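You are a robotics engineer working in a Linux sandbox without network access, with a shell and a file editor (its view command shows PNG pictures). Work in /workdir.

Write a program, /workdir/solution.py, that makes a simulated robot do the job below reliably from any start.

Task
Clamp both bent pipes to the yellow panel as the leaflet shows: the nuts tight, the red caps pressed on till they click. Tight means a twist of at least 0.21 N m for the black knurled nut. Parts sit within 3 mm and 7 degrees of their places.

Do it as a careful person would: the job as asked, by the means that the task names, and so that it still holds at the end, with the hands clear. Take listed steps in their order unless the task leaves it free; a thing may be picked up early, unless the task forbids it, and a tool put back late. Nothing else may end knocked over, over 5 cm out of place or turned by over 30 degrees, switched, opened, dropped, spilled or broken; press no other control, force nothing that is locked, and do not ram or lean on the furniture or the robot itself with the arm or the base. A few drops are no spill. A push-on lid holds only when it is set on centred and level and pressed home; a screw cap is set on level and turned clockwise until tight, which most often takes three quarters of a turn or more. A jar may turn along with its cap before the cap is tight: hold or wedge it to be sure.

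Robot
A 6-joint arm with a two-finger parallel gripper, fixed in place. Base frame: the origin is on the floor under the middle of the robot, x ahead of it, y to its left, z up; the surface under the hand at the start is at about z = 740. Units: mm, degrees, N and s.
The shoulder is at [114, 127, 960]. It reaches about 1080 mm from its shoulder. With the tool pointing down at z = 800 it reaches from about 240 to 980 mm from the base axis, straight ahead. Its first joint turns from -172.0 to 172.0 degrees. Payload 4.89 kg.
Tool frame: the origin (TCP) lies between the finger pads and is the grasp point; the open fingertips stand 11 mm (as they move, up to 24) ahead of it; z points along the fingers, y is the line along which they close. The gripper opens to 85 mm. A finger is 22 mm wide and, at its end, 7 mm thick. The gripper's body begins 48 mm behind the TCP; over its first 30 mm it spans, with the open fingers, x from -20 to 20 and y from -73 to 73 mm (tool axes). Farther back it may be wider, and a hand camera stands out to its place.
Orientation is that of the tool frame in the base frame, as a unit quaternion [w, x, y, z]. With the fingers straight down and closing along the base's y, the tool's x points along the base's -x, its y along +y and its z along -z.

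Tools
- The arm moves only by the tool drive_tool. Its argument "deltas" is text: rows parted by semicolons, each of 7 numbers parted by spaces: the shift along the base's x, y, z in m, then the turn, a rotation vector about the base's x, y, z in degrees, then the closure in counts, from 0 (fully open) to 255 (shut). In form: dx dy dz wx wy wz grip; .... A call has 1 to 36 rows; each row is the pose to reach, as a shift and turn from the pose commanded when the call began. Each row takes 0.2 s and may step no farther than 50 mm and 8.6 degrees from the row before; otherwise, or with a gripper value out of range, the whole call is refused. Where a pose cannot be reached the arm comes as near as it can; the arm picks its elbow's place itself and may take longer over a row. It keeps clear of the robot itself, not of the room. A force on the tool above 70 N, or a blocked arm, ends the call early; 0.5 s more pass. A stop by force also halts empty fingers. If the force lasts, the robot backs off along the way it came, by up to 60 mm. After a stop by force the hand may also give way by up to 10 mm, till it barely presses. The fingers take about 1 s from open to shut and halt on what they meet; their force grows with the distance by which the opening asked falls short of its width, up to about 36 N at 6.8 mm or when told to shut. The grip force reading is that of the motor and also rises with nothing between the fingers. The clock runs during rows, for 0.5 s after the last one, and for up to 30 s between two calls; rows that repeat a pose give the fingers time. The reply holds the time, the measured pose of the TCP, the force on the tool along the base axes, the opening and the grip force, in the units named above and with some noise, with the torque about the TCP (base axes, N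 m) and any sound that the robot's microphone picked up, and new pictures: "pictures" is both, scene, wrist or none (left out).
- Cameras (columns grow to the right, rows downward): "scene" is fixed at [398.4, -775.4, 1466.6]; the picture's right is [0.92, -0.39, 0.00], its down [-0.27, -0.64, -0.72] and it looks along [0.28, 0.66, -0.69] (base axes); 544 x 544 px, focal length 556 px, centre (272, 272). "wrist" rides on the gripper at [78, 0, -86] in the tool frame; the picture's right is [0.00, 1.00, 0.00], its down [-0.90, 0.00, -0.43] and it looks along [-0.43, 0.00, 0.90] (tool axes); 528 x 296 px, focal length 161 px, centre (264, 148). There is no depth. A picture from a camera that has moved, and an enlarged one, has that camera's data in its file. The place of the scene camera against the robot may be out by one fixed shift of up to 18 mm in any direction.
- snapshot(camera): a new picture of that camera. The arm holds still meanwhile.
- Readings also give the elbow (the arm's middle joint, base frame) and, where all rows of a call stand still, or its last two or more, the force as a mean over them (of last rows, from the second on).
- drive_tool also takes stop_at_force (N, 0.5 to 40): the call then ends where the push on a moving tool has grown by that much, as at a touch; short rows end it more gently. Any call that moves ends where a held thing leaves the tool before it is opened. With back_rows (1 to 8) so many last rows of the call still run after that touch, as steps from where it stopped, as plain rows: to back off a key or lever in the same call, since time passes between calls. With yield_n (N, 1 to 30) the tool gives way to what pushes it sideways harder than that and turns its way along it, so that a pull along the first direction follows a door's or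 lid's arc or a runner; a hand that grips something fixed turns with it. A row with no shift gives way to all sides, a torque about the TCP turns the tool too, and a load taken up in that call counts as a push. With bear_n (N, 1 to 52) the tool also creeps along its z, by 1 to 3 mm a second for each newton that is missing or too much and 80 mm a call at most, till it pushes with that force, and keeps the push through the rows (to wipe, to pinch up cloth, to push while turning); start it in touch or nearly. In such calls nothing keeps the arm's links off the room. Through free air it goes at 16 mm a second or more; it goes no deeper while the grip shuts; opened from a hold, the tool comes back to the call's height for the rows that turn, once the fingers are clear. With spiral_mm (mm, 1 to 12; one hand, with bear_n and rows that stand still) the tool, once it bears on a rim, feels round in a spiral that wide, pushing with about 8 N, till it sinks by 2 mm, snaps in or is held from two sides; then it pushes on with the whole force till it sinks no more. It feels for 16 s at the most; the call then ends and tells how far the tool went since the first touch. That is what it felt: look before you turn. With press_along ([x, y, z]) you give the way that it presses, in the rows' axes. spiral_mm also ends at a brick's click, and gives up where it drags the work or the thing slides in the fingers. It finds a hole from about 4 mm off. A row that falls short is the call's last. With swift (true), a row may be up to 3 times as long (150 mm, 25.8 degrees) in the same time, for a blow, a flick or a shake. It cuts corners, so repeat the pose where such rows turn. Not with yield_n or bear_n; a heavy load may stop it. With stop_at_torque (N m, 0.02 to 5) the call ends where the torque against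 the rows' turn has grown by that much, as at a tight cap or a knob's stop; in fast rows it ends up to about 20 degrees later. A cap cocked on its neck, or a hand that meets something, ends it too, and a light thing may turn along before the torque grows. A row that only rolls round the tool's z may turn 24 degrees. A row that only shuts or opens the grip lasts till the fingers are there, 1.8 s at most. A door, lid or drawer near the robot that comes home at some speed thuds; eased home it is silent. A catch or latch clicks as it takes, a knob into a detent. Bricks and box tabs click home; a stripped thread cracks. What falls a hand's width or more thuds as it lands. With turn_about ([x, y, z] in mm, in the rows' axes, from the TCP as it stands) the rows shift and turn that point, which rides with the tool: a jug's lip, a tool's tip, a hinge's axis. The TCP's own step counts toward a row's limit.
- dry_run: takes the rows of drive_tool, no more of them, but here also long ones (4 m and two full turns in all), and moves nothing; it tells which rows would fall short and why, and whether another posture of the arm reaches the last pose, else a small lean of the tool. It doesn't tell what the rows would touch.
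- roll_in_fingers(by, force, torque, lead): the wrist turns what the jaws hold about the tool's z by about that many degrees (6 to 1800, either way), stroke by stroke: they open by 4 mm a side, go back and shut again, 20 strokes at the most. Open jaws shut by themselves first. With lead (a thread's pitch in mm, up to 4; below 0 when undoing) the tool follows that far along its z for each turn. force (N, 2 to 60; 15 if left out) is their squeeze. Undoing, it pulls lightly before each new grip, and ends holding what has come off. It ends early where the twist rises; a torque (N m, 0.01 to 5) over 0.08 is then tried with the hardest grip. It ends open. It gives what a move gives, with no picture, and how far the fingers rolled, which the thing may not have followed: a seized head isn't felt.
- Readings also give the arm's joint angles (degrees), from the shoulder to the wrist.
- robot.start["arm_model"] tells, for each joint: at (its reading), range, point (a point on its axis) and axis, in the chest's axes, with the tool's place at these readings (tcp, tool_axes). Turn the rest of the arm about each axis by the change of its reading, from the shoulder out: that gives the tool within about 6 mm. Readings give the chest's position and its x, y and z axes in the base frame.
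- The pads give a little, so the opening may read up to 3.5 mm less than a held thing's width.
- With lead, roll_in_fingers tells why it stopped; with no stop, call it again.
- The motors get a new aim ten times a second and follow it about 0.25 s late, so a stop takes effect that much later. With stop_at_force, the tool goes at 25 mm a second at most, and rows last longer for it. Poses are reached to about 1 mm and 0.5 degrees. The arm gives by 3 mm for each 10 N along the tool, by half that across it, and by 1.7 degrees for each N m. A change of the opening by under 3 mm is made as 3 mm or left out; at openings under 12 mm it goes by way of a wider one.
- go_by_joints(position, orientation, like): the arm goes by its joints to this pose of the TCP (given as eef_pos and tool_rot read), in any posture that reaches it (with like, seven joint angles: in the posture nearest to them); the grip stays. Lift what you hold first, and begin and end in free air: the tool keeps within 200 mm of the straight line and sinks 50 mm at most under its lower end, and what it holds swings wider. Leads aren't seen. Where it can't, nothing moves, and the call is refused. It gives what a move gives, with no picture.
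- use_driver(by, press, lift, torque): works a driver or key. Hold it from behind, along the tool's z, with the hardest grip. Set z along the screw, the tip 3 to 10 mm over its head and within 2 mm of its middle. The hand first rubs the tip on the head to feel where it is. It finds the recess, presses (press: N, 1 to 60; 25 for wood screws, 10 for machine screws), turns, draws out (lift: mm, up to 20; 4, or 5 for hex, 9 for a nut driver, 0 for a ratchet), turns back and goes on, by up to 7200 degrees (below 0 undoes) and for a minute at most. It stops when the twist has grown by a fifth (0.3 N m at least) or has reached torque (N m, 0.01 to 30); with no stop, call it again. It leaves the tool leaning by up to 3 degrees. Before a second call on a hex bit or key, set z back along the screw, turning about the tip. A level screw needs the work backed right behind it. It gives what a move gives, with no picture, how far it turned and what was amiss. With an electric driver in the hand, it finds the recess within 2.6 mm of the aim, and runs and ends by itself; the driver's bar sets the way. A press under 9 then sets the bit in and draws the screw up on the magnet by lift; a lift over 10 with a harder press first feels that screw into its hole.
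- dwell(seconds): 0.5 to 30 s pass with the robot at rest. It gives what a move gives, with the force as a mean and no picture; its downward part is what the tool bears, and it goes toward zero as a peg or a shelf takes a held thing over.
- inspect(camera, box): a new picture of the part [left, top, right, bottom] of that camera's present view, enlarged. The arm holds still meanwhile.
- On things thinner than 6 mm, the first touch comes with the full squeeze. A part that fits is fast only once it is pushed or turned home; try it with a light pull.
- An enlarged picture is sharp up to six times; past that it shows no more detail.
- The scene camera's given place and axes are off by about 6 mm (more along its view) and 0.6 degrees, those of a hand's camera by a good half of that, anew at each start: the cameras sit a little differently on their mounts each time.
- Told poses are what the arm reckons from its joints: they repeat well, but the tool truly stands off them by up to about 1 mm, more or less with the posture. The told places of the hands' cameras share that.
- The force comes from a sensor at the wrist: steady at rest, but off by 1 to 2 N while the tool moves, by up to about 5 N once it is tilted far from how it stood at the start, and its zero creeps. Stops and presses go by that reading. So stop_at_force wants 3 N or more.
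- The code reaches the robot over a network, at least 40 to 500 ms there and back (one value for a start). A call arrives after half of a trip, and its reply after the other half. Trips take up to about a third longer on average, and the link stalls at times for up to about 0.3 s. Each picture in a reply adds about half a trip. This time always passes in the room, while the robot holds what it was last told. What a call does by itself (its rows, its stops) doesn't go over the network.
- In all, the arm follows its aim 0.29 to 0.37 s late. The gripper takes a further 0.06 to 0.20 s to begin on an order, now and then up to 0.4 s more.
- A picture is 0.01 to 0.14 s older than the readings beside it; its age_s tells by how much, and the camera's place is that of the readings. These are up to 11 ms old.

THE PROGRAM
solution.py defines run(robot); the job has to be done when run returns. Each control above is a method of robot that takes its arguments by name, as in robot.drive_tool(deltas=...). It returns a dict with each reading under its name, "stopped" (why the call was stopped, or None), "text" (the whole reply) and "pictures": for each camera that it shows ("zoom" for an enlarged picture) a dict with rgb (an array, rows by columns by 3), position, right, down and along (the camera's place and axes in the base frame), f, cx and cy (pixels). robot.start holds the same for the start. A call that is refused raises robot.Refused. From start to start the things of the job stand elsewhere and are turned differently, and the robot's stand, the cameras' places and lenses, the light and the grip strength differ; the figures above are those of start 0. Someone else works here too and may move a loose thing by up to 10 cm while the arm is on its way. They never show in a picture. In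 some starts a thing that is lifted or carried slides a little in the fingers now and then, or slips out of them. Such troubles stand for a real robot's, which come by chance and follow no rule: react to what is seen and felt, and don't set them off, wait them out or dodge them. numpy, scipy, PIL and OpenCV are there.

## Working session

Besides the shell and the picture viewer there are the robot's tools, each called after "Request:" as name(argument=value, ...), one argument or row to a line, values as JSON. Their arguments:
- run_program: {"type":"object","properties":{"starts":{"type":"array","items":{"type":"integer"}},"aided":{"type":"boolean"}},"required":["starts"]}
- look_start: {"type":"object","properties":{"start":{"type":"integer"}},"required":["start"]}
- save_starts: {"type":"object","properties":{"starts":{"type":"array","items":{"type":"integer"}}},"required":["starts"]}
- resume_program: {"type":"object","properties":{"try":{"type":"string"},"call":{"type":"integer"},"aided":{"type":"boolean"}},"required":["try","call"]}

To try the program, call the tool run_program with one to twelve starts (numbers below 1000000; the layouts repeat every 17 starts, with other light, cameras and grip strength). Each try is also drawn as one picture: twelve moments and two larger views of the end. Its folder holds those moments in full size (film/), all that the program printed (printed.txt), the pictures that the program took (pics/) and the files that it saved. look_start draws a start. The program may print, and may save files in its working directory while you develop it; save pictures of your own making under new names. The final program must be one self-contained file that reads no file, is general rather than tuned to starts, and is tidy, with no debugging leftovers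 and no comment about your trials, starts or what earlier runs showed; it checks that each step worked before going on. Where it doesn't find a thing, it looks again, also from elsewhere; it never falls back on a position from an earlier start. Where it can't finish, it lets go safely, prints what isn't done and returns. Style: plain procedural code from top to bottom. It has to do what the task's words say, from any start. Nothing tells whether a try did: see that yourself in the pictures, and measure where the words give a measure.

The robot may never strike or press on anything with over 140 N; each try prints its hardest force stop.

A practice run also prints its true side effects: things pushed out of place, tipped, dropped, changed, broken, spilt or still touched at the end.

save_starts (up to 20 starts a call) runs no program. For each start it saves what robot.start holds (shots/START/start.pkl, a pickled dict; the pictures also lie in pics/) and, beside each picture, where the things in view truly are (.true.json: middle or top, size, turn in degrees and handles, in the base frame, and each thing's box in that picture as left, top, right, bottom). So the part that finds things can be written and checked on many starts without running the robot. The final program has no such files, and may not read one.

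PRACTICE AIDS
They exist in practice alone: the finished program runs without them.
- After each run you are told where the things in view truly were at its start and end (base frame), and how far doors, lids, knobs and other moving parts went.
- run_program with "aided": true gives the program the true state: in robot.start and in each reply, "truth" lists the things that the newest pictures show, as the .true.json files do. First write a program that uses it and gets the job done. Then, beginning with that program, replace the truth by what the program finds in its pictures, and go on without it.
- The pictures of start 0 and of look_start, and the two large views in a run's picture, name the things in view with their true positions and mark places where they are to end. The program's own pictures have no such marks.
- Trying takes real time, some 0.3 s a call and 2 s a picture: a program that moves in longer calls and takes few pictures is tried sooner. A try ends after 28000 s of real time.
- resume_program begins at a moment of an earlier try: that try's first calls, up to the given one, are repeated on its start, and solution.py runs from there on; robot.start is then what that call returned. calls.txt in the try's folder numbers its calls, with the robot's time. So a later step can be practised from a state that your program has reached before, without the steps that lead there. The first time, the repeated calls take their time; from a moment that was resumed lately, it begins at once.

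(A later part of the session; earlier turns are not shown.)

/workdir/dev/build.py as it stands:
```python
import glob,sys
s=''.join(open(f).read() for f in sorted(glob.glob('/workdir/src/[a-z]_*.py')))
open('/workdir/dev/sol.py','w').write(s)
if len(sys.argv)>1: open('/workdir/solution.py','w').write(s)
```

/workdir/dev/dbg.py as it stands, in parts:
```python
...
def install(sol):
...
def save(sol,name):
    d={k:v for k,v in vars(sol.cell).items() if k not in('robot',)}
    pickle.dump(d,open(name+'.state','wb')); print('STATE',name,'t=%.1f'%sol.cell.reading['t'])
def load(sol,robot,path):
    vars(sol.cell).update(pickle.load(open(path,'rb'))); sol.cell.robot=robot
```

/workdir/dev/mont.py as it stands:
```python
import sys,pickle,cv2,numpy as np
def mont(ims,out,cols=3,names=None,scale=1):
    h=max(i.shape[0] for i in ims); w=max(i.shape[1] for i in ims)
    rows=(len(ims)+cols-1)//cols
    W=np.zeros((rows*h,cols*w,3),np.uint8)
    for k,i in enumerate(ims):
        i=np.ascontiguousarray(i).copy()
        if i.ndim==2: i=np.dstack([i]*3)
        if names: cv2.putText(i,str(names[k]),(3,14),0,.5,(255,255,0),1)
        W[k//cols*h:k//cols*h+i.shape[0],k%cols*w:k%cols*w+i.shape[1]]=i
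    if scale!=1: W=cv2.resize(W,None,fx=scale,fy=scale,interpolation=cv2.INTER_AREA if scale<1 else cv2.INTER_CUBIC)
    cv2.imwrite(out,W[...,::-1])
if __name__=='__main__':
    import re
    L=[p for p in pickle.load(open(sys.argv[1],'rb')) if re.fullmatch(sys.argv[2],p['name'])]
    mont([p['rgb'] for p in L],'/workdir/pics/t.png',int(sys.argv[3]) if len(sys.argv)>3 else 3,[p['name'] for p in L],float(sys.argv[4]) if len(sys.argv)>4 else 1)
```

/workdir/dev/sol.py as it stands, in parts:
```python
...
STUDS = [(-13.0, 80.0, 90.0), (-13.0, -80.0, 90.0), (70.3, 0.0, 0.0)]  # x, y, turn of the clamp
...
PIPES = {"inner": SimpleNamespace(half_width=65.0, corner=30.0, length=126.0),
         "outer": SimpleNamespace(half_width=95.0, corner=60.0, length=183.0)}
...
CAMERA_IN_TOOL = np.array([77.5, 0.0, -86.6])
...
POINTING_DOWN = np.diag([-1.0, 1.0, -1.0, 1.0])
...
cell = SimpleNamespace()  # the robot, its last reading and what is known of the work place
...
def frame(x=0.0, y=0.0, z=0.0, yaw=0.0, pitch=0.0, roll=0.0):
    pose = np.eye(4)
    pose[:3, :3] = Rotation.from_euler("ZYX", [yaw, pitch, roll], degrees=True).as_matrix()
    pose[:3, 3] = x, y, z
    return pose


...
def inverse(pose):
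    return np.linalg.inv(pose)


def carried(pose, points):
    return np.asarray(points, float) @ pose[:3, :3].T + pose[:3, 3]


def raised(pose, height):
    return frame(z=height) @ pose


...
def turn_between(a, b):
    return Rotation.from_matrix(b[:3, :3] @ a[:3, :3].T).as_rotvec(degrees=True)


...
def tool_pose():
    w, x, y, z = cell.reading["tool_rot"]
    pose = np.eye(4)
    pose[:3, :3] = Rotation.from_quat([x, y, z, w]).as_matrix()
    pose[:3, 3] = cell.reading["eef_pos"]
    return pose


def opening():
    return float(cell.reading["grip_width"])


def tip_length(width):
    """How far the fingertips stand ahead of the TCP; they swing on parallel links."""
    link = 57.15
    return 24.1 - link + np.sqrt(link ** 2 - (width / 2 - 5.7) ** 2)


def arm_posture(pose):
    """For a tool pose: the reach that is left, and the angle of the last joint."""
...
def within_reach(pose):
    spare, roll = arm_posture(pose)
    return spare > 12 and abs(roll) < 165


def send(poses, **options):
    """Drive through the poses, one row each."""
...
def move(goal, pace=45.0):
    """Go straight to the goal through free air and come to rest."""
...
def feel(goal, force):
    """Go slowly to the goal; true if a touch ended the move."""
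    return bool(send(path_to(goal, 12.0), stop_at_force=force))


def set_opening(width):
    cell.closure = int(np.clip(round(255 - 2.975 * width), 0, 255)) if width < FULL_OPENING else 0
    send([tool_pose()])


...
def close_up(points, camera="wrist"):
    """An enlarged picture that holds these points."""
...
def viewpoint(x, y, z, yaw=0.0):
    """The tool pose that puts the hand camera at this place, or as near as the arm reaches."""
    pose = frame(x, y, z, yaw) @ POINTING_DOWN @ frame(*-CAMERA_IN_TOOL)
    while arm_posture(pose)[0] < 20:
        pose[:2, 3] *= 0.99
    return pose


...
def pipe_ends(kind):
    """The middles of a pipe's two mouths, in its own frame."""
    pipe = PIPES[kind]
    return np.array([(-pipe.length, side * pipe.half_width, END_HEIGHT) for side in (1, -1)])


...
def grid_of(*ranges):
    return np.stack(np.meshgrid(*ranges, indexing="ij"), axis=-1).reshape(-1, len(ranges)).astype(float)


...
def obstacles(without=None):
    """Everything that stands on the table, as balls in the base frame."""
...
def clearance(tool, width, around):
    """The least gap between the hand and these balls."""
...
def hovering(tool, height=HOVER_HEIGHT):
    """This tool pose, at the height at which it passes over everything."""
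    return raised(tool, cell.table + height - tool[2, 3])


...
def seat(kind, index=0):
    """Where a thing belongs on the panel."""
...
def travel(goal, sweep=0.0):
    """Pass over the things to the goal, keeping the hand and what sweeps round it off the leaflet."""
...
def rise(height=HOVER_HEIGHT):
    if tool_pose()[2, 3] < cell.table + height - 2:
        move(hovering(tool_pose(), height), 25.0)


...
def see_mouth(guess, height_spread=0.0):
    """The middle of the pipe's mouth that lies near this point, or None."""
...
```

```bash
cd /workdir && for r in 019 021 022 023; do echo "=== $r"; tail -n +12 runs/${r}_start0/solution.py; done
```

```text
=== 019
        pl=best_plan([t],seat(kind),(0,8,16,24,32))
        print(take(pl)); held=pl.grip.held.copy()
        above=raised(pl.goal,22)@inverse(held)
        travel(hovering(above,carrying_height(kind)),220); move(above,20)
        measure_in_hand(kind,pl.grip); pl.grip.held=held
        for f in (5,4):
            hit=feel(raised(pl.goal,-4)@inverse(held),f); cell.reading=robot.dwell(seconds=.5)
            note('down',hit,*rel(pl.goal,tool_pose()@held),cell.reading['ft_force'],cell.reading['ft_torque'])
        let_go(pl.grip); set_opening(85)
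        pose=measure_pipe(kind,pl.goal,4); note('panel',*rel(pl.goal,pose),(carried(pose,pipe_ends(kind))-carried(pl.goal,pipe_ends(kind))).ravel())
        t.pose=pl.goal; cell.fitted.append(t); dbg.save(sol,kind)
    for kind,n in [('upper',3),('plate',3)]:
        for i in range(n):
            pl=best_plan([x for x in cell.loose if x.kind==kind],seat(kind,i),(0,8,16,24,32))
            if not take(pl): print('take failed'); return
            if not bring(pl,cell.panel[2,3]+STUD_TOP+6-pl.goal[2,3]): print('bring failed'); return
            for f in (6,15):
                hit=feel(raised(pl.goal,-10)@inverse(pl.grip.held),f)
                note('down',hit,height_above(pl.goal,pl.grip),cell.reading['ft_force'],cell.reading['ft_torque'])
            let_go(pl.grip); set_opening(85)
            p=close_up(around_it(kind,pl.goal,10)); o=OUTLINES[kind]; pose,sup=fit([p],o,pl.goal,(2,2,3,0,0,3),(3,2,1.5,1,.7))
            note('check',kind,sup,*rel(pl.goal,pose),picture=(p,o,pose))
            pl.thing.pose=pl.goal; cell.fitted.append(pl.thing); dbg.save(sol,f'{kind}{i}')
=== 021
    note('side',i,picture=(close_up(c[:3,3]+grid_of((-30,30),(-30,30),(-15,15))),None,None)); move(raised(cam,60))
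def run(robot):
    dbg.load(sol,robot,'/workdir/runs/019_start0/upper2.state')
    side(0); side(2)
    for i in (0,2,1):
        c=seat('upper',i); set_opening(20)
        top=c@frame(0,0,17.3+tip_length(20),90)@POINTING_DOWN
        travel(hovering(top)); move(raised(top,20)); feel(raised(top,-5),4)
        note('touch',i,tool_pose()[2,3]-top[2,3])
        for f in (10,20,30,45):
            send([tool_pose()]*8,bear_n=f); note('bear',f,tool_pose()[2,3]-top[2,3],cell.reading['ft_force'],cell.reading['stopped'],cell.reading.get('sound'))
        print(cell.reading['text'][-200:])
        rise()
    set_opening(85); side(0); side(2)
    for kind in PIPES:
        g=seat(kind);pose=measure_pipe(kind,g,4); note('panel',*rel(g,pose))
=== 022
    x,y,turn=STUDS[i]; s=15 if kind=='outer' else -15
    c=cell.panel@frame(x+(s if i==2 else 0),y+np.sign(y)*s,21.3-0.5+7.5+tip_length(20),0 if i==2 else 90)@POINTING_DOWN
    set_opening(20); travel(hovering(c)); move(raised(c,15)); feel(raised(c,-5),4); z0=tool_pose()[2,3]-c[2,3]
    send([tool_pose()]*4,bear_n=f); z1=tool_pose()[2,3]-c[2,3]; F=cell.reading['ft_force']
    if wig:
        h=tool_pose(); send([h@frame(a*wig) for a in (1,1,-1,-1,.7,.7,-.7,-.7,.4,.4,-.4,-.4,0,0)],bear_n=f)
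    note('press',kind,i,f,wig,z0,z1,tool_pose()[2,3]-c[2,3],F,cell.reading['ft_force'],cell.reading['stopped'])
    rise()
def run(robot):
    dbg.load(sol,robot,'/workdir/runs/019_start0/inner.state')
    for kind in ('outer','inner'):
        meas(kind)
        for f,w in ((10,0),(15,2)):
            for i in (2,0,1):
                press(kind,i,f,w); meas(kind)
    meas('outer'); dbg.save(sol,'pressed')
=== 023
        g=t.pose@frame(0,d,0)@inverse(t.pose)@pl.goal
        move(raised(g,9)@H); feel(raised(g,-5)@H,3)
        r=inverse(t.pose)@tool_pose()@pl.grip.held
        note('d',d,r[1,3]+80,r[2,3],cell.reading['ft_force']); best=min(best,(r[2,3],d))
        move(raised(g,9)@H)
    g=t.pose@frame(0,best[1],0)@inverse(t.pose)@pl.goal
    move(raised(g,9)@H); feel(raised(g,-5)@H,3)
    for f in (3,6,10,15,20,25,3):
        send([tool_pose()]*5,bear_n=f); r=inverse(t.pose)@tool_pose()@pl.grip.held
        note('f',f,r[1,3]+80,r[2,3],cell.reading['ft_force'],cell.reading['ft_torque'])
    h=tool_pose()
    for k in range(1,6):
        send([raised(h,k*1.5)]*3); note('up',k*1.5,cell.reading['ft_force'])
    rise()
```

```bash
cd /workdir && python3 dev/build.py && cat > dev/head.py <<'EOF'
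import sys,pickle; sys.path.insert(0,'/workdir/dev')
import sol,dbg
from sol import *
note=dbg.install(sol)
def rel(a,b):
    d=inverse(a)@b; return d[:3,3],turn_between(np.eye(4),d)
def meas(kind):
    g=seat(kind); M=[]
    set_opening(85)
    for end in carried(g,pipe_ends(kind)):
        travel(viewpoint(end[0],end[1],cell.table+231)); sol.note=lambda *a,**k:0; M.append(see_mouth(end,4)-end); sol.note=note
    note('   MOUTHS',kind,*M)
def handy(pose):
    return min((pose,pose@frame(yaw=180)),key=lambda p:abs(arm_posture(p)[1]))
def touch(kind,i):
    x,y,turn=STUDS[i]; s=15 if kind=='outer' else -15
    c=handy(cell.panel@frame(x+(s if i==2 else 0),y+np.sign(y)*s,21.3-0.5+7.5+tip_length(20),0 if i==2 else 90)@POINTING_DOWN)
    set_opening(20); travel(hovering(c,100)); move(raised(c,10)); feel(raised(c,-5),3); z0=tool_pose()[2,3]-c[2,3]
    send([tool_pose()]*4,bear_n=3); z1=tool_pose()[2,3]-c[2,3]
    rise(100); return z1
EOF
cat dev/head.py > solution.py; cat >> solution.py <<'EOF'
def rock(kind,i,f=5,amp=1.5):
    x,y,turn=STUDS[i]; s=15 if kind=='outer' else -15
    at=frame(x+s,28,0,90) if i==2 else frame(x+28,y+np.sign(y)*s,0,0)
    c=handy(cell.panel@at@frame(z=20.8-4+tip_length(15))@POINTING_DOWN)
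    set_opening(22); travel(hovering(c,100)); move(raised(c,25))
    hit=feel(c,5); note('at',kind,i,hit,*rel(c,tool_pose()),cell.reading['ft_force'])
    set_opening(0); h=tool_pose(); note('gripped',opening(),*rel(c,tool_pose()),cell.reading['ft_force'],cell.reading['ft_torque'])
    wave=amp*np.linspace(1,0.5,30)*np.sin(np.arange(1,31)*2*np.pi/10)
    send([h@frame(0,w) for w in wave]+[h]*2,bear_n=f)
    note('rocked',cell.reading['stopped'],opening(),*rel(c,tool_pose()),cell.reading['ft_force'],cell.reading['ft_torque'])
    set_opening(22); rise(100)
def run(robot):
    dbg.load(sol,robot,'/workdir/runs/019_start0/inner.state')
    for kind in ('outer','inner'):
        for i in (0,2,1):
            rock(kind,i)
        meas(kind)
    meas('outer')
    for kind in ('outer','inner'):
        note('TOUCH',kind,*[touch(kind,i) for i in (0,1,2)])
    dbg.save(sol,'rocked')
EOF
```

```text
(no output)
```

Request:
resume_program(
  try="019_start0",
  call=137,
)

```text
start 0: the program ran to its end; ended at 419 s after 106 calls; force stops 0; side effects: none; picture: runs/026_start0/film.png
truly, at the start (base frame, mm): 
truly, at the end (base frame, mm): 
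 225.8 at outer 0 False [-0.38  0.51 -0.77] [-0.11  0.11 -0.02] [0.4, 2.1, 1.5] 
 227.1 gripped 15.00 [-0.08  0.11  0.33] [-0.23  0.11 -0.36] [-0.3, 1.2, 0.4] [-0.13, -0.04, -0.03] 
 234.2 rocked None 15.00 [-0.48  0.51  0.43] [ 0.    0.   -0.36] [-1.9, 1.1, 5.5] [-0.1, 0.01, -0.03] 
 246.0 at outer 2 False [0.23 0.29 0.23] [-0.08 -0.08  0.15] [0.9, 0.9, 0.3] 
 247.3 gripped 15.70 [0.03 0.39 0.33] [-0.08 -0.08 -0.02] [1.4, -0.1, -0.3] [-0.16, 0.14, 0.14] 
 254.4 rocked None 15.70 [-0.37 -0.01  5.33] [ 0.16 -0.   -0.1 ] [0.7, -0.6, 4.6] [0.02, 0.21, 0.17] 
 264.8 at outer 1 False [ 0.27 -0.09  0.03] [ 0.34 -0.23 -0.13] [0.8, 0.1, 0.2] 
 266.1 gripped 15.70 [ 0.37 -0.09  0.33] [ 0.34 -0.23 -0.13] [0.1, 0.3, -0.3] [-0.06, 0.05, 0.02] 
 273.2 rocked None 15.70 [0.17 0.11 0.33] [ 0.23 -0.34 -0.24] [-1.7, 0.7, 5.3] [0.0, 0.08, 0.07] 
 284.7    MOUTHS outer [1.5  0.78 1.17] [-1.92  1.02  1.26] 
 291.7 at inner 0 False [ 0.62 -0.69 -0.47] [ 0.34 -0.34 -0.13] [0.3, -1.2, 2.0] 
 293.0 gripped 15.70 [0.32 0.81 0.03] [ 0.11  0.34 -0.02] [0.0, 1.3, 1.3] [-0.09, 0.18, -0.01] 
 300.1 rocked None 15.70 [-0.28  0.41  2.83] [ 0.34  0.11 -0.02] [-1.1, 1.0, 4.9] [-0.22, 0.0, -0.02] 
 312.6 at inner 2 False [ 0.73 -0.51 -0.07] [ 0.16 -0.    0.15] [0.0, 0.1, 0.4] 
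 313.9 gripped 15.70 [ 0.43 -0.31 -0.37] [ 0.16 -0.   -0.02] [1.3, -1.0, 1.8] [-0.06, 0.09, 0.09] 
 321.1 rocked None 15.70 [0.43 0.19 2.33] [ 0.24  0.08 -0.1 ] [-0.4, 0.3, 6.2] [-0.11, 0.23, 0.11] 
 333.1 at inner 1 False [-1.32  0.01 -0.77] [ 0.    0.11 -0.36] [-0.3, 2.0, 1.2] 
 334.4 gripped 15.70 [-0.62 -0.99 -1.27] [ 0.    0.   -0.36] [-1.1, 2.5, 3.4] [-0.21, -0.1, 0.0] 
 341.4 rocked None 15.70 [-0.92 -1.09  0.63] [-0.   -0.34 -0.47] [1.2, 1.2, 3.5] [-0.1, -0.09, 0.02] 
 351.8    MOUTHS inner [ 1.41  1.58 -0.22] [-3.34  1.61 -0.39] 
 357.3    MOUTHS outer [ 0.02 -0.31 -2.53] [-0.94 -0.2  -2.92] 
 388.8 TOUCH outer 0.50 0.60 3.20 
 419.0 TOUCH inner 0.80 1.10 2.40 
STATE rocked t=419.0
```

```bash
cd /workdir && cat dev/head.py > solution.py; cat >> solution.py <<'EOF'
def rock(kind,side,f=6,amp=1.4,pitch=3.5,roll=1.0):
    at=cell.panel@frame(-43,side*PIPES[kind].half_width,20.8)
    c=handy(at@frame(z=-4+tip_length(15))@POINTING_DOWN)
    set_opening(22); travel(hovering(c,100)); move(raised(c,25))
    hit=feel(c,5); note('at',kind,side,hit,*rel(at,tool_pose()@inverse(c)@at),cell.reading['ft_force'])
    set_opening(0); h=inverse(at)@tool_pose(); R=lambda:rel(at,tool_pose()@inverse(c)@at)
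    note('gripped',opening(),*R(),cell.reading['ft_force'],cell.reading['ft_torque'])
    wave=amp*np.linspace(1,0.5,16)*np.sin(np.arange(1,17)*2*np.pi/8)
    lean=frame(pitch=pitch,roll=side*roll)
    send([at@frame(0,w)@lean@h for w in wave]+[at@frame(w,0)@lean@h for w in wave]+[at@lean@h]*2,bear_n=f)
    note('rocked',cell.reading['stopped'],opening(),*R(),cell.reading['ft_force'],cell.reading['ft_torque'])
    set_opening(22); rise(100)
def run(robot):
    dbg.load(sol,robot,'/workdir/runs/019_start0/inner.state')
    for kind in ('outer','inner'):
        for side in (1,-1):
            rock(kind,side)
            meas(kind)
    meas('outer')
    for kind in ('outer','inner'):
        note('TOUCH',kind,*[touch(kind,i) for i in (0,1,2)])
    dbg.save(sol,'rocked')
EOF
```

```text
(no output)
```

Request:
resume_program(
  try="019_start0",
  call=137,
)

```text
start 0: the program ran to its end; ended at 391 s after 100 calls; force stops 0; side effects: none; picture: runs/027_start0/film.png
truly, at the start (base frame, mm): 
truly, at the end (base frame, mm): 
 225.8 at outer 1 False [ 0.18  0.36 -0.03] [-0.11 -0.    0.02] [0.6, 1.8, 1.0] 
 227.1 gripped 14.70 [ 0.13  0.26 -0.43] [-0.11  0.11  0.02] [0.4, 0.9, 0.5] [-0.2, 0.04, 0.05] 
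 234.6 rocked None 14.70 [-0.13  0.14 -3.99] [1.26 3.44 0.02] [-0.5, 0.7, 7.2] [-0.08, 0.12, 0.05] 
 244.8    MOUTHS outer [-1.34 -1.05 -1.86] [-0.04 -1.03 -1.89] 
 251.1 at outer -1 False [ 0.43 -0.5   1.17] [ 0.    0.   -0.44] [1.0, -0.8, 1.0] 
 252.4 gripped 14.70 [0.47 0.2  0.37] [ 0.   -0.11 -0.33] [0.0, 0.6, -0.2] [-0.09, 0.01, 0.13] 
 259.9 rocked None 14.70 [ 0.82 -0.02 -0.49] [-0.92  3.44 -0.21] [0.7, -0.4, 4.4] [-0.08, -0.05, 0.05] 
 271.1    MOUTHS outer [-0.59  0.41 -2.64] [-0.59  0.2  -2.58] 
 278.1 at inner 1 False [-0.36  0.3  -0.13] [-0.    0.11  0.36] [0.0, 0.5, -0.3] 
 279.4 gripped 14.70 [-0.4   0.2  -0.53] [-0.    0.23  0.36] [0.4, 0.6, -0.1] [-0.12, 0.11, 0.01] 
 286.9 rocked None 14.70 [ 0.14  0.02 -0.89] [0.92 3.55 0.24] [1.3, 2.3, 5.8] [-0.19, -0.1, 0.04] 
 296.4    MOUTHS inner [-0.31 -0.13 -0.1 ] [ 0.38  0.2  -0.15] 
 303.2 at inner -1 False [-0.28 -0.3   0.37] [0.   0.   0.36] [0.4, 0.5, 0.4] 
 304.5 gripped 14.70 [-0.28 -0.2   0.47] [0.   0.   0.36] [0.5, 0.7, 0.8] [-0.06, 0.02, 0.0] 
 312.0 rocked None 14.70 [ 0.02 -0.23  0.21] [-0.92  3.44  0.36] [-0.8, 1.4, 6.0] [0.05, 0.06, 0.04] 
 322.4    MOUTHS inner [ 0.02 -0.07  0.01] [ 0.64 -0.33 -0.17] 
 327.9    MOUTHS outer [-0.29 -0.18 -2.23] [-0.31  0.1  -2.3 ] 
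 359.6 TOUCH outer 0.20 -0.10 2.00 
 391.2 TOUCH inner -0.50 -0.40 -0.50 
STATE rocked t=391.2
```

```bash
cd /workdir && tail -3 runs/027_start0/calls.txt | cut -c1-200; cat dev/head.py > solution.py; cat >> solution.py <<'EOF'
def press(kind,i,f,wig,**kw):
    x,y,turn=STUDS[i]; s=15 if kind=='outer' else -15
    at=cell.panel@frame(x+(s if i==2 else 0),y+np.sign(y)*s,20.8+7.5)
    c=handy(at@frame(0,0,tip_length(20),0 if i==2 else 90)@POINTING_DOWN); R=lambda:rel(at,tool_pose()@inverse(c)@at)
    set_opening(20); travel(hovering(c,100)); move(raised(c,10)); feel(raised(c,-5),3); note('touch',*R())
    h=tool_pose()
    wave=wig*np.linspace(1,0.5,16)*np.sin(np.arange(1,17)*2*np.pi/8)
    send([h]*4+[h@frame(w) for w in wave]+[h]*2,bear_n=f,**kw); note('press',f,wig,kw,*R(),cell.reading['ft_force'],cell.reading['stopped'])
    send([tool_pose()]*6,bear_n=3); note('   then',*R(),cell.reading['ft_force'])
    rise(100)
def run(robot):
    dbg.load(sol,robot,'/workdir/runs/027_start0/rocked.state')
    press('outer',2,12,2.5); meas('outer')
    press('outer',2,25,0,yield_n=1); meas('outer')
    press('outer',2,25,3); meas('outer')
    meas('inner')
EOF
```

```text
235 388.4 s drive_tool
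236 389.9 s drive_tool
237 391.2 s drive_tool
```

Request:
resume_program(
  try="027_start0",
  call=237,
)

```text
start 0: the program ran to its end; ended at 461 s after 42 calls; force stops 0; side effects: none; picture: runs/028_start0/film.png
truly, at the start (base frame, mm): 
truly, at the end (base frame, mm): 
 396.1 touch [-0.4  -0.17  2.1 ] [ 0.   -0.23 -0.1 ] 
 401.2 press 12 2.50 {} [ 0.44 -0.21  3.8 ] [-0.11 -0.34  0.24] [-0.7, 1.4, 11.5] None 
 403.1    then [-0.1  -0.16  3.9 ] [-0.23 -0.    0.24] [0.7, 1.6, 2.6] 
 411.0    MOUTHS outer [ 0.22  0.18 -3.54] [ 0.26  0.25 -3.63] 
 417.7 touch [-0.19 -0.11  4.3 ] [-0.11  0.23 -0.1 ] 
 422.8 press 25 0 {'yield_n': 1} [-0.12 -0.02  3.81] [ 0.11 -1.38 -0.1 ] [-2.0, 1.0, 25.5] None 
 424.7    then [-1.92  0.93  3.51] [ 0.23 -0.92 -0.1 ] [1.4, 0.7, 2.6] 
 433.9    MOUTHS outer [-0.26  0.09 -2.96] [ 0.02  0.32 -3.2 ] 
 440.6 touch [ 0.2  -0.11  4.  ] [-0.11 -0.   -0.1 ] 
 445.7 press 25 3 {} [ 1.49 -0.47  4.1 ] [ 0.   -0.46 -0.1 ] [-3.7, 1.1, 24.3] None 
 447.7    then [0.7  0.13 4.6 ] [ 0.   -0.23  0.02] [1.8, 0.4, 2.2] 
 455.6    MOUTHS outer [ 0.16 -0.04 -3.58] [ 0.45 -0.   -3.7 ] 
 460.7    MOUTHS inner [ 0.01 -0.16 -0.08] [ 0.77 -0.15 -0.05]
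```

```bash
cd /workdir && head -12 runs/021_start0/solution.py | tail -8; tail -1 runs/028_start0/calls.txt; cat dev/nv.py; cat dev/head.py > solution.py; cat >> solution.py <<'EOF'
def run(robot):
    dbg.load(sol,robot,'/workdir/runs/027_start0/rocked.state')
    cell.closure=0
    c=cell.panel@frame(70.3,0,20)
    box=c[:3,3]+grid_of((-35,35),(-20,20),(-15,15))
    for y in (0,):
        travel(viewpoint(c[0,3]+15,c[1,3]+y,cell.table+200)); note('top',picture=(close_up(box),None,None))
    for yaw in (90,-90):
        for lean in (30,):
            eye=c@frame(15,0,0,yaw)@frame(pitch=-55)@frame(z=170)
            cam=eye@frame(pitch=25)@POINTING_DOWN@frame(*-CAMERA_IN_TOOL)
            print(cam[:3,3]-cell.panel[:3,3],arm_posture(cam),clearance(cam,85,obstacles()))
            if within_reach(cam) and clearance(cam,85,obstacles())>5:
                move(hovering(cam,220)); move(cam); note('side',picture=(close_up(box),None,None)); move(hovering(cam,220))
EOF
```

```text
def rel(a,b):
    d=inverse(a)@b; return d[:3,3],turn_between(np.eye(4),d)
def side(i):
    c=seat('upper',i)
    yaw={0:-25,1:25,2:70}[i]
    cam=frame(*c[:3,3],yaw)@frame(pitch=-30)@frame(z=125)@POINTING_DOWN
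    move(raised(cam,60)); move(cam)
    note('side',i,picture=(close_up(c[:3,3]+grid_of((-30,30),(-30,30),(-15,15))),None,None)); move(raised(cam,60))
279 460.8 s inspect
import sys,glob,cv2
import os
if os.path.exists("/workdir/pics/t.png"): os.remove("/workdir/pics/t.png")
sys.path.insert(0,'/workdir/dev')
from mont import mont
# nv.py run cols scale n n n
d=glob.glob(f'/workdir/runs/{sys.argv[1]}')[0]
fs=[glob.glob(f'{d}/n{int(n):03d}*.jpg')[0] for n in sys.argv[4:]]
mont([cv2.imread(f)[...,::-1] for f in fs],'/workdir/pics/t.png',int(sys.argv[2]),[f.split('/')[-1][:-4] for f in fs],float(sys.argv[3]))
```

Request:
resume_program(
  try="028_start0",
  call=279,
)

```text
start 0: the program ran to its end; ended at 483 s after 13 calls; force stops 0; side effects: none; picture: runs/029_start0/film.png
truly, at the start (base frame, mm): 
truly, at the end (base frame, mm): 
 465.5 top [n001]
[ 85.29 -28.86  81.26] (np.float64(92.33748503013464), np.float64(-118.65725469559317)) 37.626685981152825
 470.9 side [n002]
[85.31 28.82 81.26] (np.float64(127.54452517374773), np.float64(84.85597889914196)) 37.626685981152825
 481.0 side [n003]
```

```bash
cd /workdir && python3 dev/nv.py '029*' 2 1.6 1 2 3
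```

```text
(no output)
```

View /workdir/pics/t.png

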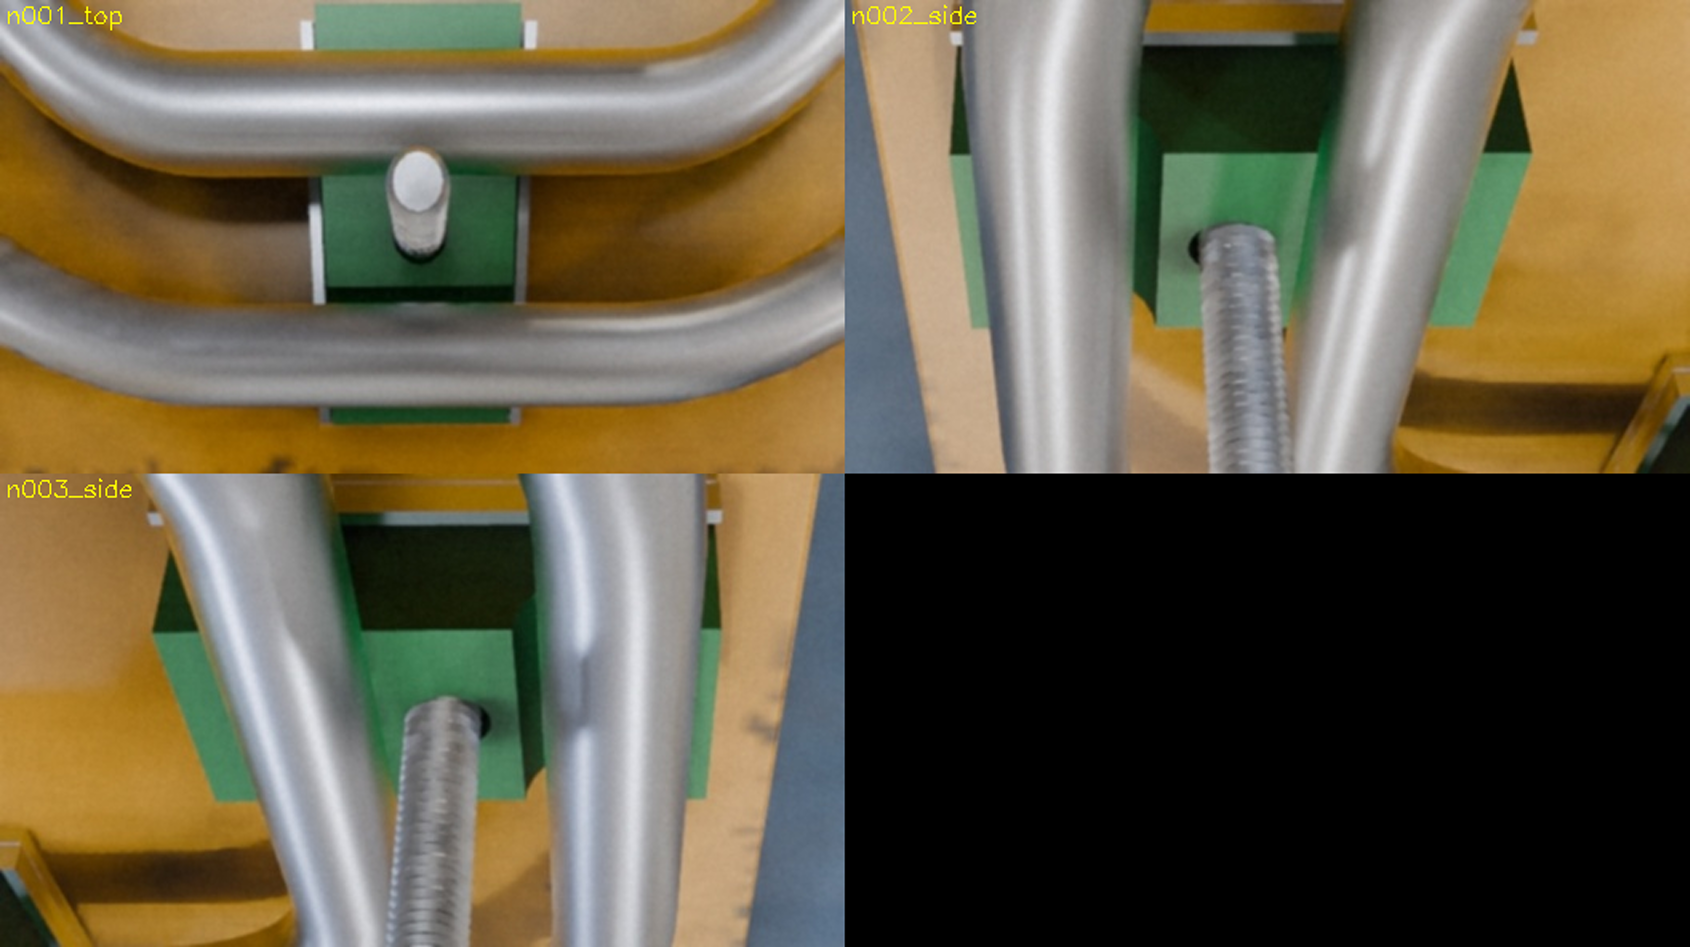

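```bash
cd /workdir && cat dev/head.py > solution.py; cat >> solution.py <<'EOF'
def raw(dx=0,dy=0,dz=0,n=3,**kw):
    cell.reading=cell.robot.drive_tool(deltas='; '.join([f'{dx/1000} {dy/1000} {dz/1000} 0 0 0 {cell.closure}']*n),**kw)
    cell.reading=cell.robot.dwell(seconds=0.5)
def run(robot):
    dbg.load(sol,robot,'/workdir/runs/027_start0/rocked.state')
    at=cell.panel@frame(85.3,0,20.8+7.5)
    c=handy(at@frame(0,0,tip_length(20),0)@POINTING_DOWN); R=lambda:rel(at,tool_pose()@inverse(c)@at)
    set_opening(20); travel(hovering(c,100)); move(raised(c,10)); feel(raised(c,-5),3); note('touch',*R())
    N=lambda s:note(s,*R(),cell.reading['ft_force'],cell.reading['ft_torque'])
    for k in range(4):
        raw(dz=-1); N('down')
    for k in range(6):
        raw(dx=0.5); N('+x')
    for k in range(16):
        raw(dx=-0.5); N('-x')
    for k in range(6):
        raw(dx=0.5); N('+x')
    rise(100); meas('outer'); meas('inner')
EOF
```

```text
(no output)
```

Request:
resume_program(
  try="027_start0",
  call=237,
)

```text
start 0: the program ran to its end; ended at 486 s after 80 calls; force stops 0; side effects: none; picture: runs/030_start0/film.png
truly, at the start (base frame, mm): 
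truly, at the end (base frame, mm): 
0.03 2.9 ] [ 0.   -0.11  0.36] [-3.9, 2.6, 11.5] [-0.15, 0.18, -0.01] 
 412.7 +x [ 1.5  -0.27  3.9 ] [ 0.   -0.23  0.36] [-4.2, 1.1, 12.7] [-0.15, 0.23, -0.01] 
 415.0 +x [ 1.6  -0.17  4.  ] [ 0.   -0.23  0.36] [-4.4, 1.3, 12.5] [-0.18, 0.19, 0.0] 
 417.4 +x [ 2.4  -0.17  4.6 ] [ 0.   -0.23  0.36] [-4.6, 1.0, 13.7] [-0.13, 0.26, -0.01] 
 419.7 +x [ 2.5  -0.17  4.6 ] [ 0.   -0.23  0.36] [-4.7, 1.3, 14.1] [-0.18, 0.23, 0.0] 
 422.1 -x [ 2.5  -0.17  4.7 ] [ 0.   -0.23  0.36] [-4.6, 1.1, 13.7] [-0.14, 0.2, 0.01] 
 424.4 -x [ 2.5  -0.17  4.7 ] [ 0.   -0.23  0.36] [-4.6, 1.1, 14.2] [-0.14, 0.2, 0.0] 
 426.8 -x [ 2.54 -0.27  4.7 ] [ 0.   -0.34  0.36] [-2.9, 2.0, 14.4] [-0.16, 0.18, 0.01] 
 429.1 -x [ 2.45 -0.26  4.7 ] [-0.23 -0.11  0.36] [0.1, 1.1, 13.8] [-0.04, 0.11, -0.01] 
 431.5 -x [ 2.35 -0.26  4.8 ] [-0.23 -0.11  0.36] [-0.3, 1.1, 13.6] [-0.04, 0.06, 0.0] 
 434.0 -x [ 2.24 -0.36  4.8 ] [-0.23 -0.34  0.36] [3.6, 2.0, 13.3] [-0.07, 0.0, -0.03] 
 436.3 -x [ 2.04 -0.46  4.7 ] [-0.23 -0.34  0.24] [3.2, 1.9, 13.0] [-0.09, 0.0, -0.04] 
 438.7 -x [ 1.94 -0.46  4.7 ] [-0.23 -0.34  0.24] [2.9, 1.8, 13.2] [-0.08, 0.02, -0.04] 
 441.0 -x [ 0.99 -0.26  4.6 ] [-0.23 -0.46  0.24] [3.9, 1.4, 12.1] [-0.03, -0.1, -0.04] 
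 443.4 -x [ 0.74 -0.26  4.5 ] [-0.23 -0.34  0.24] [3.8, 1.3, 11.9] [-0.03, -0.01, -0.06] 
 445.7 -x [ 0.34 -0.46  4.2 ] [-0.23 -0.34  0.24] [4.2, 2.1, 11.0] [-0.06, -0.06, -0.06] 
 448.1 -x [-0.76 -0.26  3.6 ] [-0.23 -0.34  0.24] [4.1, 1.3, 9.4] [-0.04, -0.01, -0.03] 
 450.5 -x [-1.   -0.26  3.5 ] [-0.23 -0.23  0.24] [3.5, 1.3, 8.9] [-0.05, -0.03, -0.03] 
 452.8 -x [-1.5  -0.46  3.  ] [-0.23 -0.23  0.24] [4.0, 1.9, 7.5] [-0.09, -0.01, -0.03] 
 455.2 -x [-2.45 -0.36  1.1 ] [-0.23 -0.11  0.24] [3.4, 1.7, 5.7] [-0.09, -0.04, -0.03] 
 457.5 -x [-3.95  0.09 -0.3 ] [-0.34  0.11  0.36] [2.3, 1.2, 3.4] [-0.16, 0.06, -0.01] 
 459.9 +x [-4.05  0.09 -0.3 ] [-0.34  0.11  0.36] [1.9, 1.3, 3.4] [-0.18, 0.01, 0.0] 
 462.2 +x [-3.99  0.14 -0.3 ] [-0.23  0.23  0.36] [0.2, 1.5, 4.0] [-0.14, 0.07, -0.01] 
 464.6 +x [-3.54 -0.16 -0.4 ] [-0.23  0.34  0.36] [-1.5, 2.3, 5.0] [-0.14, 0.12, 0.04] 
 467.0 +x [-3.34 -0.36 -0.7 ] [-0.23  0.34  0.36] [-1.6, 2.0, 4.9] [-0.12, 0.07, 0.02] 
 469.3 +x [-2.54 -0.06 -0.4 ] [-0.23  0.34  0.36] [-1.6, 1.1, 3.4] [-0.17, 0.03, 0.02] 
 471.7 +x [-2.54  0.04 -0.4 ] [-0.23  0.34  0.36] [-1.5, 1.2, 3.5] [-0.19, 0.03, 0.01] 
 481.0    MOUTHS outer [-0.39  0.34 -0.55] [-0.71  0.28 -0.35] 
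 486.1    MOUTHS inner [-1.15 -0.33  0.15] [-0.55 -0.26  0.1 ]
```

```bash
cd /workdir; head -12 runs/030_start0/printed.txt
```

```text
 396.1 touch [0.3  0.03 2.4 ] [ 0.   -0.23 -0.1 ] 
 398.4 down [0.3  0.03 2.5 ] [ 0.   -0.23 -0.1 ] [0.9, 0.8, 2.8] [-0.11, 0.15, 0.02] 
 400.8 down [0.3  0.03 2.4 ] [ 0.   -0.23 -0.1 ] [0.2, 1.1, 4.7] [-0.14, 0.12, 0.03] 
 403.1 down [ 0.3  -0.07  2.4 ] [ 0.   -0.23 -0.1 ] [0.2, 1.4, 6.5] [-0.16, 0.2, 0.02] 
 405.6 down [ 0.44 -0.07  2.4 ] [ 0.   -0.34 -0.1 ] [-0.7, 1.3, 8.5] [-0.1, 0.16, 0.0] 
 408.0 +x [ 0.74 -0.17  2.8 ] [ 0.   -0.34  0.24] [-1.6, 1.9, 10.5] [-0.17, 0.14, -0.07] 
 410.3 +x [0.95 0.03 2.9 ] [ 0.   -0.11  0.36] [-3.9, 2.6, 11.5] [-0.15, 0.18, -0.01] 
 412.7 +x [ 1.5  -0.27  3.9 ] [ 0.   -0.23  0.36] [-4.2, 1.1, 12.7] [-0.15, 0.23, -0.01] 
 415.0 +x [ 1.6  -0.17  4.  ] [ 0.   -0.23  0.36] [-4.4, 1.3, 12.5] [-0.18, 0.19, 0.0] 
 417.4 +x [ 2.4  -0.17  4.6 ] [ 0.   -0.23  0.36] [-4.6, 1.0, 13.7] [-0.13, 0.26, -0.01] 
 419.7 +x [ 2.5  -0.17  4.6 ] [ 0.   -0.23  0.36] [-4.7, 1.3, 14.1] [-0.18, 0.23, 0.0] 
 422.1 -x [ 2.5  -0.17  4.7 ] [ 0.   -0.23  0.36] [-4.6, 1.1, 13.7] [-0.14, 0.2, 0.01] 
```

```bash
cd /workdir && tail -1 runs/030_start0/calls.txt; cat >> dev/head.py <<'EOF'
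def raw(dx=0,dy=0,dz=0,n=3,**kw):
    cell.reading=cell.robot.drive_tool(deltas='; '.join([f'{dx/1000} {dy/1000} {dz/1000} 0 0 0 {cell.closure}']*n),**kw)
EOF
cat dev/head.py > solution.py; cat >> solution.py <<'EOF'
def sweep(kind,i,load,steps):
    x,y,turn=STUDS[i]; s=15 if kind=='outer' else -15
    at=cell.panel@frame(x+(s if i==2 else 0),y+np.sign(y)*s,20.8+7.5)
    c=handy(at@frame(0,0,tip_length(20),0 if i==2 else 90)@POINTING_DOWN); R=lambda:rel(at,tool_pose()@inverse(c)@at)[0]
    set_opening(20); travel(hovering(c,100)); move(raised(c,10)); feel(raised(c,-5),3); note('touch',kind,i,R())
    N=lambda s:note(s,R(),cell.reading['ft_force'])
    raw(dz=-load); N('down')
    for d in steps:
        raw(**{'dx' if i==2 else 'dy':d}); N(d)
    rise(100)
def run(robot):
    dbg.load(sol,robot,'/workdir/runs/019_start0/inner.state')
    S=[-1.5]*5+[1.5]*10+[-1.5]*5
    sweep('outer',0,7,S); meas('outer')
    sweep('outer',2,7,S); meas('outer')
    sweep('outer',1,7,S); meas('outer')
    meas('inner')
EOF
```

```text
317 486.2 s inspect
```

Request:
resume_program(
  try="019_start0",
  call=137,
)

```text
start 0: the program ran to its end; ended at 360 s after 101 calls; force stops 0; side effects: none; picture: runs/031_start0/film.png
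truly, at the start (base frame, mm): 
truly, at the end (base frame, mm): 
] 
 254.1 -1.50 [1.48 2.48 4.6 ] [0.0, 6.9, 16.5] 
 264.8    MOUTHS outer [0.82 1.37 4.79] [2.68 1.19 4.7 ] 
 271.4 touch outer 2 [-0.1  -0.07  3.7 ] 
 272.7 down [ 0.04 -0.21  3.5 ] [-2.2, 0.9, 13.8] 
 274.0 -1.50 [-0.01 -0.27  3.5 ] [1.3, 2.2, 13.7] 
 275.3 -1.50 [-0.36 -0.21  3.51] [5.3, 0.6, 11.8] 
 276.6 -1.50 [-1.36 -0.01  2.61] [5.2, 0.4, 11.3] 
 277.9 -1.50 [-3.91 -0.21  1.31] [4.4, 1.0, 8.5] 
 279.2 -1.50 [-5.56 -0.22  0.1 ] [4.0, 0.1, 6.3] 
 280.7 1.50 [-5.66  0.08 -0.7 ] [-0.1, 0.4, 6.0] 
 282.0 1.50 [-5.25  0.03 -0.7 ] [-1.5, 1.0, 7.0] 
 283.3 1.50 [-4.05 -0.12 -0.5 ] [-3.3, 0.4, 7.2] 
 284.6 1.50 [-2.6  -0.31 -0.6 ] [-3.5, 0.2, 7.0] 
 285.9 1.50 [-1.4  -0.11 -0.6 ] [-3.7, 0.5, 7.7] 
 287.2 1.50 [ 0.8  -0.21 -0.4 ] [-4.3, 0.7, 7.4] 
 288.5 1.50 [ 1.7  -0.21 -0.6 ] [-4.3, 0.6, 7.1] 
 289.8 1.50 [ 3.4  -0.31 -0.4 ] [-3.7, 0.8, 6.3] 
 291.1 1.50 [ 5.   -0.31 -0.7 ] [-3.5, 0.8, 5.7] 
 292.4 1.50 [ 6.5  -0.41 -0.5 ] [-3.8, 0.1, 5.8] 
 293.7 -1.50 [ 6.45 -0.41 -0.5 ] [-1.6, 0.7, 5.9] 
 295.0 -1.50 [ 5.44 -0.51 -0.5 ] [1.1, -0.1, 4.9] 
 296.3 -1.50 [ 4.54 -0.61 -0.3 ] [3.3, 0.6, 5.7] 
 297.6 -1.50 [ 2.84 -0.51 -0.4 ] [3.4, 0.2, 5.9] 
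 298.9 -1.50 [ 1.39 -0.47 -0.2 ] [3.8, 0.9, 5.4] 
 308.1    MOUTHS outer [-1.72  0.71  3.43] [-0.67  0.87  3.41] 
 316.1 touch outer 1 [0.03 0.07 2.8 ] 
 317.4 down [0.26 0.01 2.7 ] [-2.9, 1.8, 14.3] 
 318.7 -1.50 [ 1.19 -0.49  2.6 ] [-2.8, 3.9, 14.4] 
 320.0 -1.50 [ 1.13 -0.73  2.5 ] [-2.0, 5.2, 14.3] 
 321.3 -1.50 [ 2.06 -2.19  1.51] [-0.5, 5.4, 12.5] 
 322.6 -1.50 [ 1.43 -4.06  0.4 ] [-0.2, 5.3, 9.4] 
 323.9 -1.50 [ 1.1  -5.49 -0.4 ] [1.0, 5.6, 8.1] 
 325.2 1.50 [ 1.23 -5.56 -0.5 ] [-0.6, 1.9, 8.3] 
 326.5 1.50 [ 1.13 -5.49 -0.5 ] [0.2, -1.0, 8.3] 
 327.8 1.50 [ 0.6  -5.13 -0.4 ] [1.5, -3.1, 7.2] 
 329.1 1.50 [ 1.1  -4.03 -0.5 ] [-0.3, -4.2, 7.8] 
 330.4 1.50 [ 0.53 -2.06 -0.3 ] [0.7, -4.1, 8.2] 
 331.8 1.50 [ 0.83 -1.26 -0.4 ] [-1.1, -3.8, 8.4] 
 333.1 1.50 [ 0.73  0.94 -0.5 ] [0.3, -3.9, 8.1] 
 334.4 1.50 [ 0.43  2.04 -0.4 ] [-1.0, -3.6, 7.6] 
 335.6 1.50 [ 0.59  3.8  -0.4 ] [0.1, -4.0, 8.0] 
 336.9 1.50 [ 0.66  4.17 -0.6 ] [-0.5, -4.1, 8.1] 
 338.2 -1.50 [ 0.63  4.24 -0.6 ] [0.1, -2.7, 8.1] 
 339.6 -1.50 [ 0.73  4.17 -0.6 ] [-0.2, 1.7, 8.5] 
 340.9 -1.50 [ 0.73  4.04 -0.6 ] [0.7, 3.8, 8.7] 
 342.2 -1.50 [ 0.86  3.61 -0.6 ] [-0.6, 5.4, 9.5] 
 343.5 -1.50 [ 0.59  2.37 -0.4 ] [0.1, 6.1, 8.9] 
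 354.2    MOUTHS outer [-1.73 -1.83 -0.51] [ 0.34 -1.77 -0.75] 
 359.4    MOUTHS inner [-1.59 -1.38  0.01] [-0.11 -1.39 -0.15]
```

```bash
cd /workdir && cat runs/031_start0/printed.txt
```

```text
 226.8 touch outer 0 [ 0.54 -0.29  3.3 ] 
 228.1 down [ 0.71 -0.19  3.  ] [-0.9, 1.3, 14.2] 
 229.4 -1.50 [ 0.88 -0.19  3.  ] [-2.1, 3.7, 15.0] 
 230.7 -1.50 [ 0.78 -1.16  2.6 ] [0.0, 6.1, 13.7] 
 232.0 -1.50 [ 1.68 -2.96  2.  ] [0.5, 4.1, 10.6] 
 233.3 -1.50 [ 1.65 -3.89  1.4 ] [0.6, 5.3, 10.7] 
 234.6 -1.50 [ 0.98 -6.06  0.6 ] [0.2, 4.5, 8.5] 
 235.9 1.50 [ 0.64 -5.99  0.6 ] [0.0, 2.3, 7.9] 
 237.2 1.50 [ 1.21 -5.83  0.6 ] [0.3, -1.4, 9.5] 
 238.5 1.50 [ 1.08 -5.36  0.8 ] [0.1, -3.2, 9.5] 
 239.8 1.50 [ 1.41 -3.76  3.  ] [-0.1, -3.5, 14.1] 
 241.1 1.50 [ 1.78 -2.66  4.1 ] [0.9, -4.8, 15.3] 
 242.4 1.50 [ 1.44 -1.8   4.4 ] [0.2, -6.3, 17.0] 
 243.7 1.50 [ 1.48 -1.63  4.61] [0.5, -9.4, 15.2] 
 245.0 1.50 [ 1.44 -0.5   4.6 ] [-0.1, -8.6, 15.7] 
 246.3 1.50 [1.31 1.54 4.71] [0.7, -8.7, 15.5] 
 247.6 1.50 [1.58 3.07 4.61] [0.1, -8.9, 15.9] 
 248.9 -1.50 [1.58 3.04 4.5 ] [-0.4, -5.6, 16.0] 
 250.2 -1.50 [1.61 3.07 4.6 ] [0.5, -3.4, 16.2] 
 251.5 -1.50 [1.58 3.04 4.5 ] [0.2, 1.7, 16.4] 
 252.8 -1.50 [1.51 2.78 4.6 ] [1.4, 4.2, 16.6] 
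 254.1 -1.50 [1.48 2.48 4.6 ] [0.0, 6.9, 16.5] 
 264.8    MOUTHS outer [0.82 1.37 4.79] [2.68 1.19 4.7 ] 
 271.4 touch outer 2 [-0.1  -0.07  3.7 ] 
 272.7 down [ 0.04 -0.21  3.5 ] [-2.2, 0.9, 13.8] 
 274.0 -1.50 [-0.01 -0.27  3.5 ] [1.3, 2.2, 13.7] 
 275.3 -1.50 [-0.36 -0.21  3.51] [5.3, 0.6, 11.8] 
 276.6 -1.50 [-1.36 -0.01  2.61] [5.2, 0.4, 11.3] 
 277.9 -1.50 [-3.91 -0.21  1.31] [4.4, 1.0, 8.5] 
 279.2 -1.50 [-5.56 -0.22  0.1 ] [4.0, 0.1, 6.3] 
 280.7 1.50 [-5.66  0.08 -0.7 ] [-0.1, 0.4, 6.0] 
 282.0 1.50 [-5.25  0.03 -0.7 ] [-1.5, 1.0, 7.0] 
 283.3 1.50 [-4.05 -0.12 -0.5 ] [-3.3, 0.4, 7.2] 
 284.6 1.50 [-2.6  -0.31 -0.6 ] [-3.5, 0.2, 7.0] 
 285.9 1.50 [-1.4  -0.11 -0.6 ] [-3.7, 0.5, 7.7] 
 287.2 1.50 [ 0.8  -0.21 -0.4 ] [-4.3, 0.7, 7.4] 
 288.5 1.50 [ 1.7  -0.21 -0.6 ] [-4.3, 0.6, 7.1] 
 289.8 1.50 [ 3.4  -0.31 -0.4 ] [-3.7, 0.8, 6.3] 
 291.1 1.50 [ 5.   -0.31 -0.7 ] [-3.5, 0.8, 5.7] 
 292.4 1.50 [ 6.5  -0.41 -0.5 ] [-3.8, 0.1, 5.8] 
 293.7 -1.50 [ 6.45 -0.41 -0.5 ] [-1.6, 0.7, 5.9] 
 295.0 -1.50 [ 5.44 -0.51 -0.5 ] [1.1, -0.1, 4.9] 
 296.3 -1.50 [ 4.54 -0.61 -0.3 ] [3.3, 0.6, 5.7] 
 297.6 -1.50 [ 2.84 -0.51 -0.4 ] [3.4, 0.2, 5.9] 
 298.9 -1.50 [ 1.39 -0.47 -0.2 ] [3.8, 0.9, 5.4] 
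 308.1    MOUTHS outer [-1.72  0.71  3.43] [-0.67  0.87  3.41] 
 316.1 touch outer 1 [0.03 0.07 2.8 ] 
 317.4 down [0.26 0.01 2.7 ] [-2.9, 1.8, 14.3] 
 318.7 -1.50 [ 1.19 -0.49  2.6 ] [-2.8, 3.9, 14.4] 
 320.0 -1.50 [ 1.13 -0.73  2.5 ] [-2.0, 5.2, 14.3] 
 321.3 -1.50 [ 2.06 -2.19  1.51] [-0.5, 5.4, 12.5] 
 322.6 -1.50 [ 1.43 -4.06  0.4 ] [-0.2, 5.3, 9.4] 
 323.9 -1.50 [ 1.1  -5.49 -0.4 ] [1.0, 5.6, 8.1] 
 325.2 1.50 [ 1.23 -5.56 -0.5 ] [-0.6, 1.9, 8.3] 
 326.5 1.50 [ 1.13 -5.49 -0.5 ] [0.2, -1.0, 8.3] 
 327.8 1.50 [ 0.6  -5.13 -0.4 ] [1.5, -3.1, 7.2] 
 329.1 1.50 [ 1.1  -4.03 -0.5 ] [-0.3, -4.2, 7.8] 
 330.4 1.50 [ 0.53 -2.06 -0.3 ] [0.7, -4.1, 8.2] 
 331.8 1.50 [ 0.83 -1.26 -0.4 ] [-1.1, -3.8, 8.4] 
 333.1 1.50 [ 0.73  0.94 -0.5 ] [0.3, -3.9, 8.1] 
 334.4 1.50 [ 0.43  2.04 -0.4 ] [-1.0, -3.6, 7.6] 
 335.6 1.50 [ 0.59  3.8  -0.4 ] [0.1, -4.0, 8.0] 
 336.9 1.50 [ 0.66  4.17 -0.6 ] [-0.5, -4.1, 8.1] 
 338.2 -1.50 [ 0.63  4.24 -0.6 ] [0.1, -2.7, 8.1] 
 339.6 -1.50 [ 0.73  4.17 -0.6 ] [-0.2, 1.7, 8.5] 
 340.9 -1.50 [ 0.73  4.04 -0.6 ] [0.7, 3.8, 8.7] 
 342.2 -1.50 [ 0.86  3.61 -0.6 ] [-0.6, 5.4, 9.5] 
 343.5 -1.50 [ 0.59  2.37 -0.4 ] [0.1, 6.1, 8.9] 
 354.2    MOUTHS outer [-1.73 -1.83 -0.51] [ 0.34 -1.77 -0.75] 
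 359.4    MOUTHS inner [-1.59 -1.38  0.01] [-0.11 -1.39 -0.15] 
```

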